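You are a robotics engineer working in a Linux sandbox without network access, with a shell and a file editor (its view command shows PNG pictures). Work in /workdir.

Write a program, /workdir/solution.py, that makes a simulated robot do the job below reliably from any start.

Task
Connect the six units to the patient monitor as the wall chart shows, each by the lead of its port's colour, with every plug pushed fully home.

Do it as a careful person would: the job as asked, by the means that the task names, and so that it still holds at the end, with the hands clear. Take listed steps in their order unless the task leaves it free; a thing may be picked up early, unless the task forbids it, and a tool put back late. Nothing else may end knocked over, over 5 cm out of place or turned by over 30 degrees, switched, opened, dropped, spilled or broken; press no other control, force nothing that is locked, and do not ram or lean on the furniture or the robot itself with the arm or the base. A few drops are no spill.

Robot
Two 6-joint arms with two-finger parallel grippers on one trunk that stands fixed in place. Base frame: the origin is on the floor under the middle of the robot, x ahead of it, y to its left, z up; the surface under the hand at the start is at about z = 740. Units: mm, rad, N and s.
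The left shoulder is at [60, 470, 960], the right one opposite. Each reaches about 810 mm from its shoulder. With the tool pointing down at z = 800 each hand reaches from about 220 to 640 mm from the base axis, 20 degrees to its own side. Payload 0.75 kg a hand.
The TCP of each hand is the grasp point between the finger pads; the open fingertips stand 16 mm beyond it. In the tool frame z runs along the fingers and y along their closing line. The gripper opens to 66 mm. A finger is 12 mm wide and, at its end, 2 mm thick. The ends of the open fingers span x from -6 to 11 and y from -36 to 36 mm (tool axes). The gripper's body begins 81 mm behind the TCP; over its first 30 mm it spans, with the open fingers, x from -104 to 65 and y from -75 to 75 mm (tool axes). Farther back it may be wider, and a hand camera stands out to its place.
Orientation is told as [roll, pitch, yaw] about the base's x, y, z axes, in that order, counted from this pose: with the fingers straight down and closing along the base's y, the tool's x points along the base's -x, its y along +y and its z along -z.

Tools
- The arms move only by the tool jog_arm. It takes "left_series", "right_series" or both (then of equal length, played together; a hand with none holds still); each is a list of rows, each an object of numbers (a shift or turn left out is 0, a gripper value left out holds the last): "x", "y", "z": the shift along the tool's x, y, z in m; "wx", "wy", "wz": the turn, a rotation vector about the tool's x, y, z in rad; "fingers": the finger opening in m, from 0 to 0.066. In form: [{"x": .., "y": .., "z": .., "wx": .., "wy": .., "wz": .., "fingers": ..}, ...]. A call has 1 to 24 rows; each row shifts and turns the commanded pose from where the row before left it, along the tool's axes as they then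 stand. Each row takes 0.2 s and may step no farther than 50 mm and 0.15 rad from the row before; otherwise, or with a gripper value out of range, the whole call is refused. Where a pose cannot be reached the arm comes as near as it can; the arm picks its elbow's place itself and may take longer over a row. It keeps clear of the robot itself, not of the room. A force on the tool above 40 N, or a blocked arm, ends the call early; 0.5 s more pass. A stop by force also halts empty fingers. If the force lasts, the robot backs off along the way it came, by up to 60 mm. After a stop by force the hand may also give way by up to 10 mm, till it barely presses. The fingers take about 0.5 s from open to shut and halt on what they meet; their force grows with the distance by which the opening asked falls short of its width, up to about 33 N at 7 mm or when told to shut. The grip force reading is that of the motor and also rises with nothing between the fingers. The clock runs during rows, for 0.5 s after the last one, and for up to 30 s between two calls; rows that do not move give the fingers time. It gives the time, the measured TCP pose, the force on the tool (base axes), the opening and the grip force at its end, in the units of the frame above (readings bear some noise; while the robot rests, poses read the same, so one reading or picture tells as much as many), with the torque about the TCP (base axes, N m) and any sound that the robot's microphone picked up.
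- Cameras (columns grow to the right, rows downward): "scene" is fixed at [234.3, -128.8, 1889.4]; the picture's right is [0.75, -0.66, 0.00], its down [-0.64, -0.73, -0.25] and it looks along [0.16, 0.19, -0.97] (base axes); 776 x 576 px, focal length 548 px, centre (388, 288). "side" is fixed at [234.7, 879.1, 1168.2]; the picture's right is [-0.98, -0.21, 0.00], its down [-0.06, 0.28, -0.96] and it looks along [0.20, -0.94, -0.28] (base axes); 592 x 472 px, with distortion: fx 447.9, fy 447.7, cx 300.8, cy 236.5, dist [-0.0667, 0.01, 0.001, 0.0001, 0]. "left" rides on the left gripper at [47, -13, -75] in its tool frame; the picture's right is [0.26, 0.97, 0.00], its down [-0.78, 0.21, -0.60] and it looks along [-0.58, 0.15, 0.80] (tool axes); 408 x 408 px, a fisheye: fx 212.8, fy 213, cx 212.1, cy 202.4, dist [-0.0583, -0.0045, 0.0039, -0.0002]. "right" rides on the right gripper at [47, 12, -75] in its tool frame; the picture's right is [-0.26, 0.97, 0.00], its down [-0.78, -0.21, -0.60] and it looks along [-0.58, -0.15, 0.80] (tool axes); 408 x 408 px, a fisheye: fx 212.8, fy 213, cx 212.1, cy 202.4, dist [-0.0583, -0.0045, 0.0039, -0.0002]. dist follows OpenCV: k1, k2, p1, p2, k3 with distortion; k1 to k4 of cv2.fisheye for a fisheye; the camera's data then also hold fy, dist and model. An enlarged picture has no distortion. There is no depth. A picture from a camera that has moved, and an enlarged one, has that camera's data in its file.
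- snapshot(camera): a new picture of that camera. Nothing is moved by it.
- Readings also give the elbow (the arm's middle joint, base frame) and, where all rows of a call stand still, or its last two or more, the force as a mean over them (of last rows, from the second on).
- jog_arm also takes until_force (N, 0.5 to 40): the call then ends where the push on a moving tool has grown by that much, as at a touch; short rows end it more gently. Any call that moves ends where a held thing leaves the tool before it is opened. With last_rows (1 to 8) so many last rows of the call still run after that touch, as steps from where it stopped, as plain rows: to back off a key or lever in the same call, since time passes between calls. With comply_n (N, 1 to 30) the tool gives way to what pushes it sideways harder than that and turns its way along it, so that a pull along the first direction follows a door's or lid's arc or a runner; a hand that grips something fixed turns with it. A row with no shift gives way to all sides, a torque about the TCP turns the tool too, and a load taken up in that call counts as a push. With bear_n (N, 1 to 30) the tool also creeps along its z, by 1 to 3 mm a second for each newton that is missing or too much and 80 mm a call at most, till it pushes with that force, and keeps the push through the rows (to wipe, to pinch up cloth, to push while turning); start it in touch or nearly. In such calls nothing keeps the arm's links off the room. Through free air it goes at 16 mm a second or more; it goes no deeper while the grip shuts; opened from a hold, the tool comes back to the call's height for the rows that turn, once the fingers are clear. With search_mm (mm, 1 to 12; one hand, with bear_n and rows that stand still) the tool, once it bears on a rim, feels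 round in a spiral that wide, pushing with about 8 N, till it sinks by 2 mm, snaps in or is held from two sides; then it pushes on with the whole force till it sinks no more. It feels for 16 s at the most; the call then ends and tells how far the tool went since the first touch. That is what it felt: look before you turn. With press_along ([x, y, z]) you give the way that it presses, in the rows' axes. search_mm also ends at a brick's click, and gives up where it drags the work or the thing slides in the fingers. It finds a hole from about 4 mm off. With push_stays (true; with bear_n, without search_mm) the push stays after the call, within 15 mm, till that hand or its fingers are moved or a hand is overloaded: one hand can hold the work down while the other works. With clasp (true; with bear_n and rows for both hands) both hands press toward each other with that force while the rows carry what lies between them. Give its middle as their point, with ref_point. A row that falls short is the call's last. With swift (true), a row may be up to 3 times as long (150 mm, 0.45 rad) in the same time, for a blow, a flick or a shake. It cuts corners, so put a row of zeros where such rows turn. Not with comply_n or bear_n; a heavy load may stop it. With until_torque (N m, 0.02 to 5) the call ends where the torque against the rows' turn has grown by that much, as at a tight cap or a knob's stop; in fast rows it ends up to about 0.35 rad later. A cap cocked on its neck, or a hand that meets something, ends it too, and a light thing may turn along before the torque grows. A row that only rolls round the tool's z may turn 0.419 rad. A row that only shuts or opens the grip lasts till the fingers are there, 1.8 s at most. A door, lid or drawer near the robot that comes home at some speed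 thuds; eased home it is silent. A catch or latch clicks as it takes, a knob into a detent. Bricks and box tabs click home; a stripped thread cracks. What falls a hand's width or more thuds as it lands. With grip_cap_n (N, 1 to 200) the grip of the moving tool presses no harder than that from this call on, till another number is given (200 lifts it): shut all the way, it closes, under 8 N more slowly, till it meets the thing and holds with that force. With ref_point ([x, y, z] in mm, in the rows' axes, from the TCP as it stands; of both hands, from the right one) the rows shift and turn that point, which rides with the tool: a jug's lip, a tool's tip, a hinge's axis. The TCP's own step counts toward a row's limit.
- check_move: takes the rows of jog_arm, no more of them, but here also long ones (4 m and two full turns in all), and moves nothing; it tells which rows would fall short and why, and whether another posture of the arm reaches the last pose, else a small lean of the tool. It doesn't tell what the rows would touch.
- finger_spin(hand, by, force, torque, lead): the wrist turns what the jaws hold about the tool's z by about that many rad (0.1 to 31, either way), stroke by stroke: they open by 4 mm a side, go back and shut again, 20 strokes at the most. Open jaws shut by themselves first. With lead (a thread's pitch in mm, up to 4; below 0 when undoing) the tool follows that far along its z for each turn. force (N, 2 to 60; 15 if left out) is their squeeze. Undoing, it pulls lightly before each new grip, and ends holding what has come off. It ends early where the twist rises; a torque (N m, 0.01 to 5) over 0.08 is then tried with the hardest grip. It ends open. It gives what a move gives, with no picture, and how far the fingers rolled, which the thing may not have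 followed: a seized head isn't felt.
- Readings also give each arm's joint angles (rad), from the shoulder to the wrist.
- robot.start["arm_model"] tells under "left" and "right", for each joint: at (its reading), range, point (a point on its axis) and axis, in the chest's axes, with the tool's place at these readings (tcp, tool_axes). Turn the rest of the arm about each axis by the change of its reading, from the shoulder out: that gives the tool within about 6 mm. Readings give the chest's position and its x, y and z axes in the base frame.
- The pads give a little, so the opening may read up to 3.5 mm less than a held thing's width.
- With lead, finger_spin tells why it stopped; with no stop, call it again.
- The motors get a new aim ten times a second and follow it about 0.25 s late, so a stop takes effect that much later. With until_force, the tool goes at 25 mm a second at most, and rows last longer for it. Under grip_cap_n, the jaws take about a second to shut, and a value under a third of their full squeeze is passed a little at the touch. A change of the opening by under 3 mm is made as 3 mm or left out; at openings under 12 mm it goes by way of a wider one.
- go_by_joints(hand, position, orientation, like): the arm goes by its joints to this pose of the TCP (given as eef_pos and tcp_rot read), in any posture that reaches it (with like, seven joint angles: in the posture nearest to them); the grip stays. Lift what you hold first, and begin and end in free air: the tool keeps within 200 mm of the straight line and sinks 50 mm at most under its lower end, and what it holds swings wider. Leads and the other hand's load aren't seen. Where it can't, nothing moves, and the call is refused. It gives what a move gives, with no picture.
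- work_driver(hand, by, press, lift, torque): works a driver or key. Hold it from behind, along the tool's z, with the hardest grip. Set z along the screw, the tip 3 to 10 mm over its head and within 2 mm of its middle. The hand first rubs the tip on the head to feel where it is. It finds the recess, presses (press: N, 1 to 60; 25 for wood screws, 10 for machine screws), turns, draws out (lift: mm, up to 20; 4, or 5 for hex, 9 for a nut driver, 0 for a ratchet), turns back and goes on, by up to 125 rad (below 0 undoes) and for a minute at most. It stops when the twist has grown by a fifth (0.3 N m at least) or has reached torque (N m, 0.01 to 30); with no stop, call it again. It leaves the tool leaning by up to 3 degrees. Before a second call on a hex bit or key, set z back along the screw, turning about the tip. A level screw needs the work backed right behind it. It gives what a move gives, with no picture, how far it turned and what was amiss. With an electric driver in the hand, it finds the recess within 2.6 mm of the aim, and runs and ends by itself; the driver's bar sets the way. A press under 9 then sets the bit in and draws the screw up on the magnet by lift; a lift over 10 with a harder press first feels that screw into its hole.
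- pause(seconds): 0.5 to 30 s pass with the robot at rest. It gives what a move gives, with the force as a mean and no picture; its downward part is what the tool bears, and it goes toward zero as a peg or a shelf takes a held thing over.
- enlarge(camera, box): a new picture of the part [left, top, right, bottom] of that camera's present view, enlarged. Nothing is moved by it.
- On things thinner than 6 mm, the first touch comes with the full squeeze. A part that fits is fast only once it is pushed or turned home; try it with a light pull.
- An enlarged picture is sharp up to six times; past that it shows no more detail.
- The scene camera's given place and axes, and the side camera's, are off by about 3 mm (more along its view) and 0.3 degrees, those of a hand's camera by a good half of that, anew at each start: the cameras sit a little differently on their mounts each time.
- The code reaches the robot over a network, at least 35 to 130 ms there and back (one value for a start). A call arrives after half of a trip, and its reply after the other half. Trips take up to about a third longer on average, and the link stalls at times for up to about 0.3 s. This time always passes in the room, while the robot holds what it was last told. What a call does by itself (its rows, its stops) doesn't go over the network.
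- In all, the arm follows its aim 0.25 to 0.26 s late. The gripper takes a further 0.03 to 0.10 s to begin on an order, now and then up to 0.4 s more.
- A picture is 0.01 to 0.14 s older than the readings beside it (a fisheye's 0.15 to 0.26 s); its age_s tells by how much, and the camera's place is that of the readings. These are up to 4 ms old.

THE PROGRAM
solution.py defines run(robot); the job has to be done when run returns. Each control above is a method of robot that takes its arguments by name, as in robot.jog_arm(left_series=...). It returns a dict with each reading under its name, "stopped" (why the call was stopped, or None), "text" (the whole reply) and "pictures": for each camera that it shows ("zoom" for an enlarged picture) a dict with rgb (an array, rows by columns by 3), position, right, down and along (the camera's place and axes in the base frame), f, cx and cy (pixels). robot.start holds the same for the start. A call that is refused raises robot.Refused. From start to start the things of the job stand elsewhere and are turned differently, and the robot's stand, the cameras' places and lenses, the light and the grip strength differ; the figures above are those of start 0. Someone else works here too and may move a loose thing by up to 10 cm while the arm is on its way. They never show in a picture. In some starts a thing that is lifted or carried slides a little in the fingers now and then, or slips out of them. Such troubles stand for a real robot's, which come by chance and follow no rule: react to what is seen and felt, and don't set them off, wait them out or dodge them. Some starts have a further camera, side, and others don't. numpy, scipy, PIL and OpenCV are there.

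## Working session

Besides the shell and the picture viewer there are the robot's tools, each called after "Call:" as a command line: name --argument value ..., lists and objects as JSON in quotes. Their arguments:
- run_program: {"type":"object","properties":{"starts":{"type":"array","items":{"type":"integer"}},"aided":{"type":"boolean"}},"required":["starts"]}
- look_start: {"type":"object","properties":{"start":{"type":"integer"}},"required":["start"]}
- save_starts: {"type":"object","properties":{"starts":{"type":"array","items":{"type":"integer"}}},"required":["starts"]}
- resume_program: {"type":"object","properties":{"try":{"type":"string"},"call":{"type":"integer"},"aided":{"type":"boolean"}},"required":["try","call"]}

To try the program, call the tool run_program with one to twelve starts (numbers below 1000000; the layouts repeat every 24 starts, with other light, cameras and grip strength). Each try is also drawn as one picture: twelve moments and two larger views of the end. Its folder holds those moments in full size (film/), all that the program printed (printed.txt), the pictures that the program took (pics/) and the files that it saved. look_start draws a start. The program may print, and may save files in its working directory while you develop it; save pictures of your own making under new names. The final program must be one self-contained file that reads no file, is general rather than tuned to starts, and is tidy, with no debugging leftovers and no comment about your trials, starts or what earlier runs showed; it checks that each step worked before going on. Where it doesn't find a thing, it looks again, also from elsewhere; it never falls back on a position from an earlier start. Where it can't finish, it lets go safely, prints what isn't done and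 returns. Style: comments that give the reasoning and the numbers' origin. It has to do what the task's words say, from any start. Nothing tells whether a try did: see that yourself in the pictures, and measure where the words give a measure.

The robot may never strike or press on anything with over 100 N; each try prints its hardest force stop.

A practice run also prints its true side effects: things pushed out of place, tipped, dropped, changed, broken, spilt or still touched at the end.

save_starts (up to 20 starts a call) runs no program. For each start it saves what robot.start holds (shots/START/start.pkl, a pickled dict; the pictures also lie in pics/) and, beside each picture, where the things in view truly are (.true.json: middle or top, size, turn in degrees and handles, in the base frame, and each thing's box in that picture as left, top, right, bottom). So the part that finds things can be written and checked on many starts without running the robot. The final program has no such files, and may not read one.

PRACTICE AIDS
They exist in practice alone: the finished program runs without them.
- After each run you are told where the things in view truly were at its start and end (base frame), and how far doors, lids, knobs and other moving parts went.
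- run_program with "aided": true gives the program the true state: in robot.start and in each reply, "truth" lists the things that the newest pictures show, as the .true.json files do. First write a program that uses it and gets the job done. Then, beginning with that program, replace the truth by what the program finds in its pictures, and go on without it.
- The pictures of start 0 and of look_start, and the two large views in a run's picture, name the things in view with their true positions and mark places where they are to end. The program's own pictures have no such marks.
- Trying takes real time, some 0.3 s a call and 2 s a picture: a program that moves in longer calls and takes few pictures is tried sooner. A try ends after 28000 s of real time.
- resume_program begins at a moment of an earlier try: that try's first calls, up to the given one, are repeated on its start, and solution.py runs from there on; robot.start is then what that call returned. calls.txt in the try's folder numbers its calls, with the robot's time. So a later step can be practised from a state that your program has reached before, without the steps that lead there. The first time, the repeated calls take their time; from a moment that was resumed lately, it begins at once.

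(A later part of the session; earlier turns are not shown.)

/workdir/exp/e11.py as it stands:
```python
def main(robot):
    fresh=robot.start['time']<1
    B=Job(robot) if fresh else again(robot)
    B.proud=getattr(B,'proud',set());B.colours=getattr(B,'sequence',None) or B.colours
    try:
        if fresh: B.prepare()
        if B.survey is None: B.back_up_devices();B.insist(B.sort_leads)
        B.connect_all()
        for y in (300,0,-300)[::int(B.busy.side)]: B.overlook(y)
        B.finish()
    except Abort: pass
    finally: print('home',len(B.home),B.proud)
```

```bash
cd /workdir && wc -l src/*.py exp/log.py exp/common.py exp/e11.py && ls runs | tail -12
```

```text
   186 src/m1_geom.py
   453 src/m2_vision.py
   234 src/m3_arm.py
   141 src/m4_room.py
   230 src/m5_scene.py
   333 src/m6_ways.py
   449 src/m7_job.py
    48 exp/log.py
    31 exp/common.py
    12 exp/e11.py
  2117 total
033_start5
033_start8
034_start0
035_start0
036_start0
036_start1
036_start10
036_start2
036_start3
036_start4
036_start5
036_start8
```

```bash
cd /workdir && cat src/m7_job.py
```

```text
from m6_ways import *

# ---------------------------------------------------------------- the job
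USUAL_ORDER = 'orange', 'yellow', 'blue', 'red', 'black', 'green'  # the short leads end up inside the arcs of the long ones
AIMS = ((0, 0), (0, 0), (0, 1.5), (0, -1.5))  # mm off the port's middle, try by try
# A tip that has found its hole slides in by 4 mm before its catch resists; the green one by 8, a jack by 12.
FOUND = {'yellow': 6., 'red': 2., 'blue': 2., 'green': 4., 'black': 2., 'orange': 6.}


class Askew(Trouble):
    """The plug sits in the fingers so that it cannot go on."""


def fuse(T, cov, fit):
    """The belief (T, cov) after a fit that started from it."""
    info, pull = fit.evidence()
    cov = np.linalg.inv(np.linalg.inv(cov) + info)
    return nudge(T, cov @ (pull + info @ offset(T, fit.pose))), cov


def close(A, B, shift, angle):
    d = offset(A, B)
    return norm(d[:3]) < shift and norm(d[3:]) < angle


def between_pads(held):
    """The pads centre a plug and turn it along themselves."""
    axis = held[:3, 0]
    return frame(turn(np.cross(axis, unit(axis * [1, 0, 1]))) @ held[:3, :3], held[:3, 3] * [1, 0, 1])


def crowded(view, plug):
    """Whether something lies where the fingertips shut on a plug: things have sharp edges, the hand's shadow has not."""
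    P = lattice(np.r_[-9:8], np.r_[-21:-11, 12:22], [-4]).reshape(17, 2, 10, 3)
    light = np.log(view.sample(view.project(apply(level(plug), P)), cv2.blur(view.rgb, (3, 3))) + 15)
    steps = np.hypot(light[2:, :, 1:-1] - light[:-2, :, 1:-1], light[1:-1, :, 2:] - light[1:-1, :, :-2]).max(-1)
    note('beside', np.sort(steps.ravel())[-10].round(2))  # DEV
    return (steps > .5).sum() >= 10


class Job(Leads):
    def __init__(self, robot):
        super().__init__(robot)
        self.task = None    # (colour, device) of the plug in hand
        self.target = None  # the pose of the plug that is being gone for
        self.proud = set()  # plugs that are in, but stand off their plates

    def insist(self, step, *arguments):
        return any(self.attempt(step, *arguments) for _ in range(3))

    def prepare(self):
        """Whether both arms could be calibrated on the monitor; the units are then looked for."""
        for arm in self.arms:
            self.insist(arm.command, PARK)
        if not all(self.insist(self.calibrate, arm) for arm in self.arms):
            return False
        for side in (-1, 1, -1, 1):
            self.attempt(self.find_units, side)
        self.colours = [colour for colour in COLOURS if colour in self.devices]
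        save(self)  # DEV
        return True

    def back_up_devices(self):
        """Of the units on one side, those that stand farthest out go first, as they are in the way of the others."""
        for _ in range(2):
            if self.attempt(self.back_up_monitor):
                break
            self.attempt(self.find_device, 'blue', 'monitor')
        for colour in sorted(self.colours, key=lambda colour: (self.devices[colour][1, 3] * self.busy.side < 0,
                                                               -self.slack(colour))):
            note('slack', colour, '%.0f' % self.slack(colour))  # DEV
            if self.slack(colour) > 8:
                self.attempt(self.back_up, colour)

    def sort_leads(self):
        """Puts the leads in the order that disturbs the others least: a lead drags the plugs that lie in its loop, and
        its cable comes to hang over those that lie between it and its ports."""
        fits = {colour: [] for colour in COLOURS}
        for y in self.busy.side * np.array([360, 120, -120, -360]):
            self.overlook(y)
            for colour in COLOURS:
                self.spot_plugs(colour, fits[colour])

        def within(points, other):
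            hull = cv2.convexHull(np.float32(points)[:, :2].copy())
            return sum(ramp(cv2.pointPolygonTest(hull, T[:2, 3].tolist(), True), -25, 0) for T in self.loose[other])

        harm = {}
        for colour, other in itertools.permutations(self.colours, 2):
            length = 150 if TIP[colour] > 20 else 250  # of the lead, laid double
            loop = [apply(T, [x, 0, 0]) for T in self.loose[colour] for x in (0, -length)]
            span = [apply(self.port(colour, name), [x, 0, 0]) for name in (colour, 'monitor') for x in (0, -130)]
            harm[colour, other] = within(loop + span, other) + (within(loop, other) if loop else 0)
        note('harm', {a[:3] + '>' + b[:3]: round(float(h), 1) for (a, b), h in harm.items() if h})  # DEV
        self.colours = min(itertools.permutations(sorted(self.colours, key=USUAL_ORDER.index)),
                           key=lambda order: round(sum(harm[pair] for pair in itertools.combinations(order, 2)), 1))
        note('ORDER', self.colours)  # DEV

    def hover(self, colour, plug, way):
        """Goes over a plug and gives its pose as seen from there; a look from straight above cannot tell its roll."""
        self.travel(way.arm, way.q, opening=way.grip.opening(plug))
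        fit = fit_loose(way.arm.view(plug[:3, 3], 40), colour, plug, self.behind_seats)
        note('standoff', fit.hits, '%.2f' % fit.share, eul(inv(plug) @ fit.pose).round(1), eul(fit.pose).round())  # DEV
        if fit.share < .6 or fit.hits < 45:
            raise Trouble(f'the {colour} plug is no longer where it was')
        return fit

    def grasp(self, colour, fit, way):
        arm, grip = way.arm, way.grip
        plug, cov = fuse(fit.pose, spread(3, 3, 2, .1, .1, .1), fit)
        if crowded(fit.view, plug):
            grip = grip._replace(clear=OVER_CABLE)
        arm.glide(shifted(grip.pose(plug, self.table), 14 * grip.leaning(plug)[:3, 2]), rest=2, fingers=grip.opening(plug))
        fit = Fit(arm.view(plug[:3, 3], 26), plug, cov + spread(.7, .7, .7, .015, .015, .015), plug_model(colour))
        note('near', fit.hits, '%.2f' % fit.share, eul(inv(plug) @ fit.pose).round(1), eul(fit.pose).round(1))  # DEV
        self.shut_on(arm, colour, fit.pose if fit.share > .5 else plug, grip)
        self.loose[colour] = [T for T in self.loose[colour] if norm((T - plug)[:3, 3]) > 15]

    def reach_down(self, arm, tool):
        for _ in range(2):
            arm.creep(tool)
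            if close(arm.pose, tool, 1.3, .03):
                return
            if arm.pose[2, 3] > tool[2, 3] + 6:
                raise Trouble('something lies under the fingers')

    def shut_on(self, arm, colour, plug, grip):
        """The pads give by 1 to 1.4 mm; less means that a cable is pinched too, and the plug is taken higher up. A body
        that is taken over its corners may roll onto its faces."""
        self.reach_down(arm, grip.pose(plug, self.table))
        held = between_pads(inv(arm.pose) @ plug)
        arm.grip(0)
        note('shut', arm.opening, 'of %.1f' % grip.width, grip.clear)  # DEV
        if arm.opening > grip.width - .85 and grip.clear < OVER_CABLE:
            arm.grip(grip.width + 5)
            return self.shut_on(arm, colour, plug, grip._replace(clear=OVER_CABLE))
        if not (11.5 if grip.across else 15.5) < arm.opening < grip.width:
            raise Trouble(f'the fingers shut on {arm.opening:.0f} mm, not on the {colour} plug alone')
        arm.held = held

    def inspect(self, arm, colour):
        """Sees how the plug now sits in the fingers; gives whether that is much as it was."""
        view, before = arm.view(apply(arm.pose, arm.held[:3, 3]), 28), arm.held
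        rolls = [0] if close(before, squared(before, 0), 1, .06) else np.radians([0, -12, 12, -24, 24, -36, 36])
        fit = max((fit_held(view, colour, rolled(before, roll)) for roll in rolls), key=lambda fit: fit.share)
        note('in hand', fit.hits, '%.2f' % fit.share, eul(inv(arm.held) @ inv(view.tool) @ fit.pose).round(1), arm.opening)  # DEV
        if arm.opening < 11 or fit.share < .6:
            raise Trouble(f'the {colour} plug is not seen in the fingers')
        arm.held = inv(view.tool) @ fit.pose
        return close(before, arm.held, 3, .05)

    def carry(self, arm, colour, options):
        """Takes the first of the options for carry_path that is free, and gives the last pose of it. The plug never
        sits quite as planned, so the way may come 4 mm closer to things than the plan did."""
        for option, leeway in itertools.product(options, (0, 4)):
            path = self.carry_path(arm, colour, arm.q, *option, leeway)
            if path:
                arm.swing(path, stride=30, rest=3)
                return option[2][-1]
        raise Askew(f'no free way for the {colour} plug')

    def let_go(self, arm):
        arm.relax()
        arm.grip(max(RELEASE_OPENING, min(arm.opening + 6, 40)))
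        arm.held = None
        ways_out = [raised(along(arm.pose, 0, 0, -back), up) for back, up in ((25, 25), (45, 0), (0, 40))]
        free = self.free(arm, 0, [arm.q])
        arm.glide(max(ways_out, key=lambda T: bool(path := arm.follow(arm.q, [T])) and free(np.array(path)).all()), rest=2)

    def set_down(self, colour, way):
        """Sets a held plug on the way's spot. There it is let go, or the fingers only slacken while the hand pivots."""
        arm = way.arm
        held, goal, onward = self.landing(arm.held, way.spot)
        arm.glide(self.carry(arm, colour, [(held, goal, onward)]) @ inv(held), rest=2)
        if not way.then:
            self.loose[colour].append(way.spot)
            return self.let_go(arm)
        plug = upright([*(arm.pose @ held)[:2, 3], self.table + BODY[2]], yaw_of(arm.pose @ held))
        arm.grip(max(arm.opening + 3.5, 2 * BODY[1] + 3))
        arm.glide(raised(way.then.pose(plug, self.table), 2), rest=2)
        self.shut_on(arm, colour, plug, way.then)

    def tug(self, colour):
        """Draws a plug that cannot be found or grasped onto the open table by its cable. One that is not seen at all
        is taken to lie beyond the stretch of cable that is farthest from the other end."""
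        ends = self.seats(colour) + self.loose[colour] or [self.port(colour, colour)]
        plug = self.target
        strands = self.strands(colour, (ends[-1] if plug is None else plug)[:3, 3])
        if plug is None and strands:
            last = max(strands, key=lambda T: norm((T - ends[0])[:3, 3]) - T[0, 3])
            plug = shifted(last, 50 * unit((last - ends[0])[:3, 3] * [1, 1, 0]))
        strand, way = self.way_by_cable(colour, self.floor() if plug is None else plug, strands)
        note('TUG', colour, eul(plug).round(), eul(strand).round(), way.arm.hand, np.round(way.grip), eul(way.spot).round())  # DEV
        arm, move = way.arm, (way.spot - strand)[:3, 3]
        self.travel(arm, way.q, opening=22)
        for height in (20, 8):
            middle = raised(strand, 2.5 - BODY[2])[:3, 3]
            seen = [apply(inv(strand), T[:3, 3]) for T in find_shapes(arm.view(middle, 35), CABLE_SHAPE, colour, middle, 40, self.hidden)
                    if abs(T[:3, 0] @ strand[:3, 0]) > .8]
            if seen:
                strand = along(strand, 0, min(seen, key=norm)[1])
            elif height == 20:
                raise Trouble(f'the {colour} cable is no longer where it was')
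            arm.glide(raised(way.grip.pose(strand, self.table), height), rest=2)
        self.reach_down(arm, raised(way.grip.pose(strand, self.table), -1.5))
        arm.grip(0)
        note('cable', arm.opening)  # DEV
        held, goal, onward = self.landing(inv(arm.pose) @ strand, shifted(strand, move))
        arm.glide(raised(arm.pose, LIFT))
        arm.glide(raised(self.carry(arm, colour, [(held, goal, onward)]) @ inv(held), 6), rest=2)
        self.let_go(arm)

    def sight_port(self, arm, colour, name):
        def covered(view, P):
            T = inv(view.tool @ arm.held)
            return self.behind_seats(view, P) | (crosses_box(apply(T, view.eye), apply(T, P), [0, 0, 0], BODY + 1) < 1)
        for side in (0, 18, -36):  # the cable may hang across the plate
            if side:
                arm.glide(raised(along(arm.pose, 0, side), 5), rest=3)
            view = arm.view(self.port(colour, name)[:3, 3], 60 if name == 'monitor' else 40)
            if self.sight(view, colour, name, 30, covered):
                return
        raise Trouble(f'the {colour} port of the {label(name)} was not seen')

    def press(self, push, colour, name):
        """Pushes a plug in, harder whenever it stalls. Gives 'home' at its snap, 'missed' where its tip stands on
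        the plate, else 'stuck'."""
        # A unit that stands askew bears on the rail by one corner; a push towards that corner does not turn it.
        skew = wrap(yaw_of(push.line) - yaw_of(self.devices['monitor']))
        slant = -HALF_WIDTH / DEPTH * np.sign(skew) * ramp(abs(skew), .02, .06)
        note('skew %.1f' % np.degrees(skew))  # DEV
        force, length = 2, 4
        while force < 31 and push.tip[0] < 100:
            try:  # the lead for the next step presses too, and the robot stops at a reading of 40 N
                made = push.step(length if norm(push.arm.force) < 28 else .5, force, slant)
            except Trouble:
                break
            if 'snap' in push.arm.reply['text']:
                return 'home'
            if made < 1.2 and force > 2 and push.tip[0] < FOUND[colour] + (force > 15):
                return 'missed'
            force, length = (force + (5 if force < 15 else 3), 1.5) if made < 1.5 else (force, 4 if force < 12 else 1.5)
        return 'stuck'

    def leave(self, push, colour, name):
        """Lets go of a plug in its port; a tip that went deeper than it is long has slid the device."""
        self.devices[name] = along(self.devices[name], max(0, push.tip[0] - TIP[colour] - 1.5))
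        self.home.add((colour, name))
        self.let_go(push.arm)

    def plug_in(self, arm, colour, name):
        for aim in AIMS:
            for _ in range(3):
                seat = self.carry(arm, colour, self.approaches(arm, arm.held, colour, name))
                if self.inspect(arm, colour):
                    break
            else:
                raise Askew(f'the {colour} plug keeps slipping')
            self.sight_port(arm, colour, name)
            save(self)  # DEV
            nose = along(for_port(colour, arm.held), BODY[0] + TIP[colour])
            push = Push(arm, nose, rolled(along(self.port(colour, name), 0, *aim), roll_of(seat)))
            push.line_up((GAP, 19, 14, 10, 6, 2))
            outcome = self.press(push, colour, name)
            note(outcome.upper(), colour, name, push.tip.round(1), 'roll %.0f' % np.degrees(roll_of(seat)))  # DEV
            if outcome != 'missed':  # pulling back now would drag the device along
                self.leave(push, colour, name)
                return outcome == 'home' or self.check(colour, name)
            arm.view(apply(arm.pose, arm.held[:3, 3]), 40)  # DEV
            push.withdraw(GAP)
        raise Trouble(f'the {colour} plug did not go into the {label(name)}')

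    def check(self, colour, name):
        """Looks whether a plug sits against its plate. One that stands off in two looks is pushed again; one whose
        colour is missing in two looks is no longer counted."""
        gone = proud = 0
        for look in range(7):
            view = self.find_device(colour, name, self.behind_seats, (0, 60, -60)[look % 3])
            seat = along(self.port(colour, name), -BODY[0])
            fit = fit_seated(view, colour, seat)
            gap = -offset(seat, fit.pose)[0]
            body = view.cover(apply(fit.pose, lattice((-12, -9, -6, -3), (-5, 0, 5), [0])), colour).mean()
            note('CHECK', colour, name, fit.hits, '%.2f' % fit.share, eul(inv(seat) @ fit.pose).round(1), '%.2f' % body)  # DEV
            if fit.share > .55 and gap < 2:
                self.proud.discard((colour, name))
                return
            gone += fit.share <= .55 and body < .3
            proud += fit.share > .55
            if gone == 2:
                return self.home.discard((colour, name))
            if proud == 2:
                self.proud.add((colour, name))
                self.push_again(colour, name, fit)
                proud = 0

    def push_again(self, colour, name, fit):
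        """The arm on the port's own side pushes straightest."""
        self.task = colour, name
        grips = [Grip(tilt, False, across, OVER_CABLE) for across in ((0, 90, -90) if colour in ROUND else [0])
                 for tilt in (45, 52) if abs(np.degrees(roll_of(fit.pose)) + across) < 50]
        ways = [way for arm in sorted(self.arms, key=lambda arm: -arm.side * fit.pose[1, 3])
                for way, _ in self.grasps(fit.pose, grips, [arm])]
        if not ways:
            raise Trouble(f'the {colour} plug in the {label(name)} cannot be reached')
        arm, grip = ways[0].arm, ways[0].grip
        self.travel(arm, ways[0].q, opening=grip.opening(fit.pose))
        plug = Fit(arm.view(fit.pose[:3, 3], 35), fit.pose, spread(1.5, 1.5, 1.5, .05, .01, .01), plug_model(colour, True)).pose
        arm.glide(shifted(grip.pose(plug, self.table), 12 * grip.leaning(plug)[:3, 2]), rest=2)
        self.shut_on(arm, colour, plug, grip)
        nose = along(arm.held, BODY[0] + TIP[colour])
        tip = arm.pose @ nose
        push = Push(arm, nose, along(tip, -offset(self.port(colour, name), tip)[0]))
        outcome = self.press(push, colour, name)
        note('AGAIN', outcome)  # DEV
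        self.leave(push, colour, name)

    def pairs(self, colour, plugs):
        """(plug, device) in the order to be tried. A lead lies as a U and ends as one, so the left plug belongs in
        the left port. The monitor's plug lies nearer the devices; if it goes first, the two strands never cross."""
        names = [name for name in ('monitor', colour) if (colour, name) not in self.home]
        if len(plugs) < 2:
            return [(plugs[0], name) for name in names]
        a, b = plugs
        monitor_is_left = self.devices['monitor'][1, 3] > self.devices[colour][1, 3]
        lies_as_u = norm((a - b)[:3, 3]) < 100 and a[:3, 0] @ b[:3, 0] > 0
        a_is_left = np.cross((a + b)[:3, 0], (a - b)[:3, 3])[2] > 0 if lies_as_u else a[1, 3] > b[1, 3]
        return list(zip(plugs if a_is_left == monitor_is_left else plugs[::-1], names))

    def way_down(self, arm, colour, name, spring):
        return self.way_round(colour, arm.pose @ arm.held, name, spring, [(Way(arm, None, None), arm.held, arm.q)])

    def deliver(self, colour, name, way):
        """Takes a plug that has just been grasped along its way. One that the cable twists in the fingers is set down
        and gripped anew."""
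        arm = way.arm
        arm.glide(raised(arm.pose, 45 if way.spot is None else LIFT))
        for _ in range(3):
            try:
                if way.spot is not None:
                    self.set_down(colour, way)
                    if not way.then:
                        return
                    arm.glide(raised(arm.pose, 45))
                return self.plug_in(arm, colour, name)
            except Askew:
                way = self.way_down(arm, colour, name, 0)
                note('ASKEW', way and eul(way.spot).round())  # DEV
                if not way:
                    break
        raise Trouble(f'the {colour} plug sits askew in the fingers')

    def connect(self, colour):
        """Takes one of a lead's plugs to its port; or, where it cannot go there as it lies, to a better spot."""
        self.target = None
        if (colour, 'monitor') in self.home:
            self.find_device(colour, colour)
            if self.slack(colour) > 8:
                self.back_up(colour)
        pairs = self.pairs(colour, self.locate(colour))
        for plug, name in pairs:
            self.task = colour, name
            for _ in range(3):
                self.target, way = plug, self.way(colour, plug, name)
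                if not way:
                    break
                note('WAY' if way.spot is None else 'ROUND', colour, name, eul(plug).round(), way.arm.hand, np.round(way.grip), '' if way.spot is None else eul(way.spot)[[0, 1, 5]].round(), 'pivot' * bool(way.then))  # DEV
                fit = self.hover(colour, plug, way)
                if close(plug, fit.pose, 10, .17):
                    self.grasp(colour, fit, way)
                    return self.deliver(colour, name, way)
                plug = fit.pose
        self.target = pairs[0][0]
        raise Trouble(f'the {colour} plug lies out of reach')

    def recover(self):
        """Frees the hand after trouble: a plug that is still held is laid on the open table."""
        arm = self.busy or self.arms[0]
        arm.relax()
        if arm.held is not None and arm.opening > 11:
            colour, name = self.task
            tip = apply(inv(self.port(colour, name)) @ arm.pose @ arm.held, [BODY[0] + TIP[colour], 0, 0])
            if tip[0] > FOUND[colour] + 2 and norm(tip[1:]) < 8:
                self.home.add(self.task)
                self.let_go(arm)
                return self.check(colour, name)
            way = self.way_down(arm, colour, name, .5) or next((
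                Way(arm, None, None, spot) for spot, _, _ in self.spots(colour, arm.pose @ arm.held, name)
                if self.carry_path(arm, colour, arm.q, *self.landing(arm.held, spot), 4)), None)
            if way:
                return self.set_down(colour, way)
        if arm.pose[2, 3] < self.table + 60 or arm.opening < 20:
            self.let_go(arm)

    def attempt(self, step, *arguments):
        """Whether a step went through; if not, the hand is freed."""
        try:
            step(*arguments)
            return True
        except Trouble as trouble:
            trouble_seen(self, trouble)  # DEV
        for _ in range(3):
            try:
                self.recover()
                break
            except Trouble as further:
                note('FURTHER', further)  # DEV
        return False

    def connect_lead(self, colour):
        """Two troubles in a row mean that the plug lies badly, so it is then drawn elsewhere by its cable."""
        troubles = 0
        for _ in range(9):
            if len(self.seats(colour)) == 2:
                return
            save(self)  # DEV
            troubles = 0 if self.attempt(self.connect, colour) else troubles + 1
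            if troubles >= 2 and len(self.seats(colour)) < 2:
                save(self)  # DEV
                self.attempt(self.tug, colour)

    def connect_all(self):
        """A lead may catch on one that is in already, so at the end every plug is looked at once more."""
        for _ in range(3):
            for colour in self.colours:
                self.connect_lead(colour)
            save(self)  # DEV
            for key in sorted(self.home, key=lambda key: -self.busy.side * self.port(*key)[1, 3]):
                self.attempt(self.check, *key)
            if len(self.home) == 2 * len(self.colours) and not self.proud:
                return

    def finish(self):
        for arm in sorted(self.arms, key=lambda arm: arm is not self.busy):
            if arm.held is not None:
                self.attempt(self.let_go, arm)
            self.insist(self.travel, arm, PARK)
        for colour in COLOURS:
            for name in ('monitor', colour):
                if (colour, name) not in self.home - self.proud:
                    print(f'Not done: the {colour} lead is not home in the {label(name)}.')


def run(robot):
    job = Job(robot)
    if job.prepare():
        job.back_up_devices()
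        job.insist(job.sort_leads)
        job.connect_all()
    job.finish()
```

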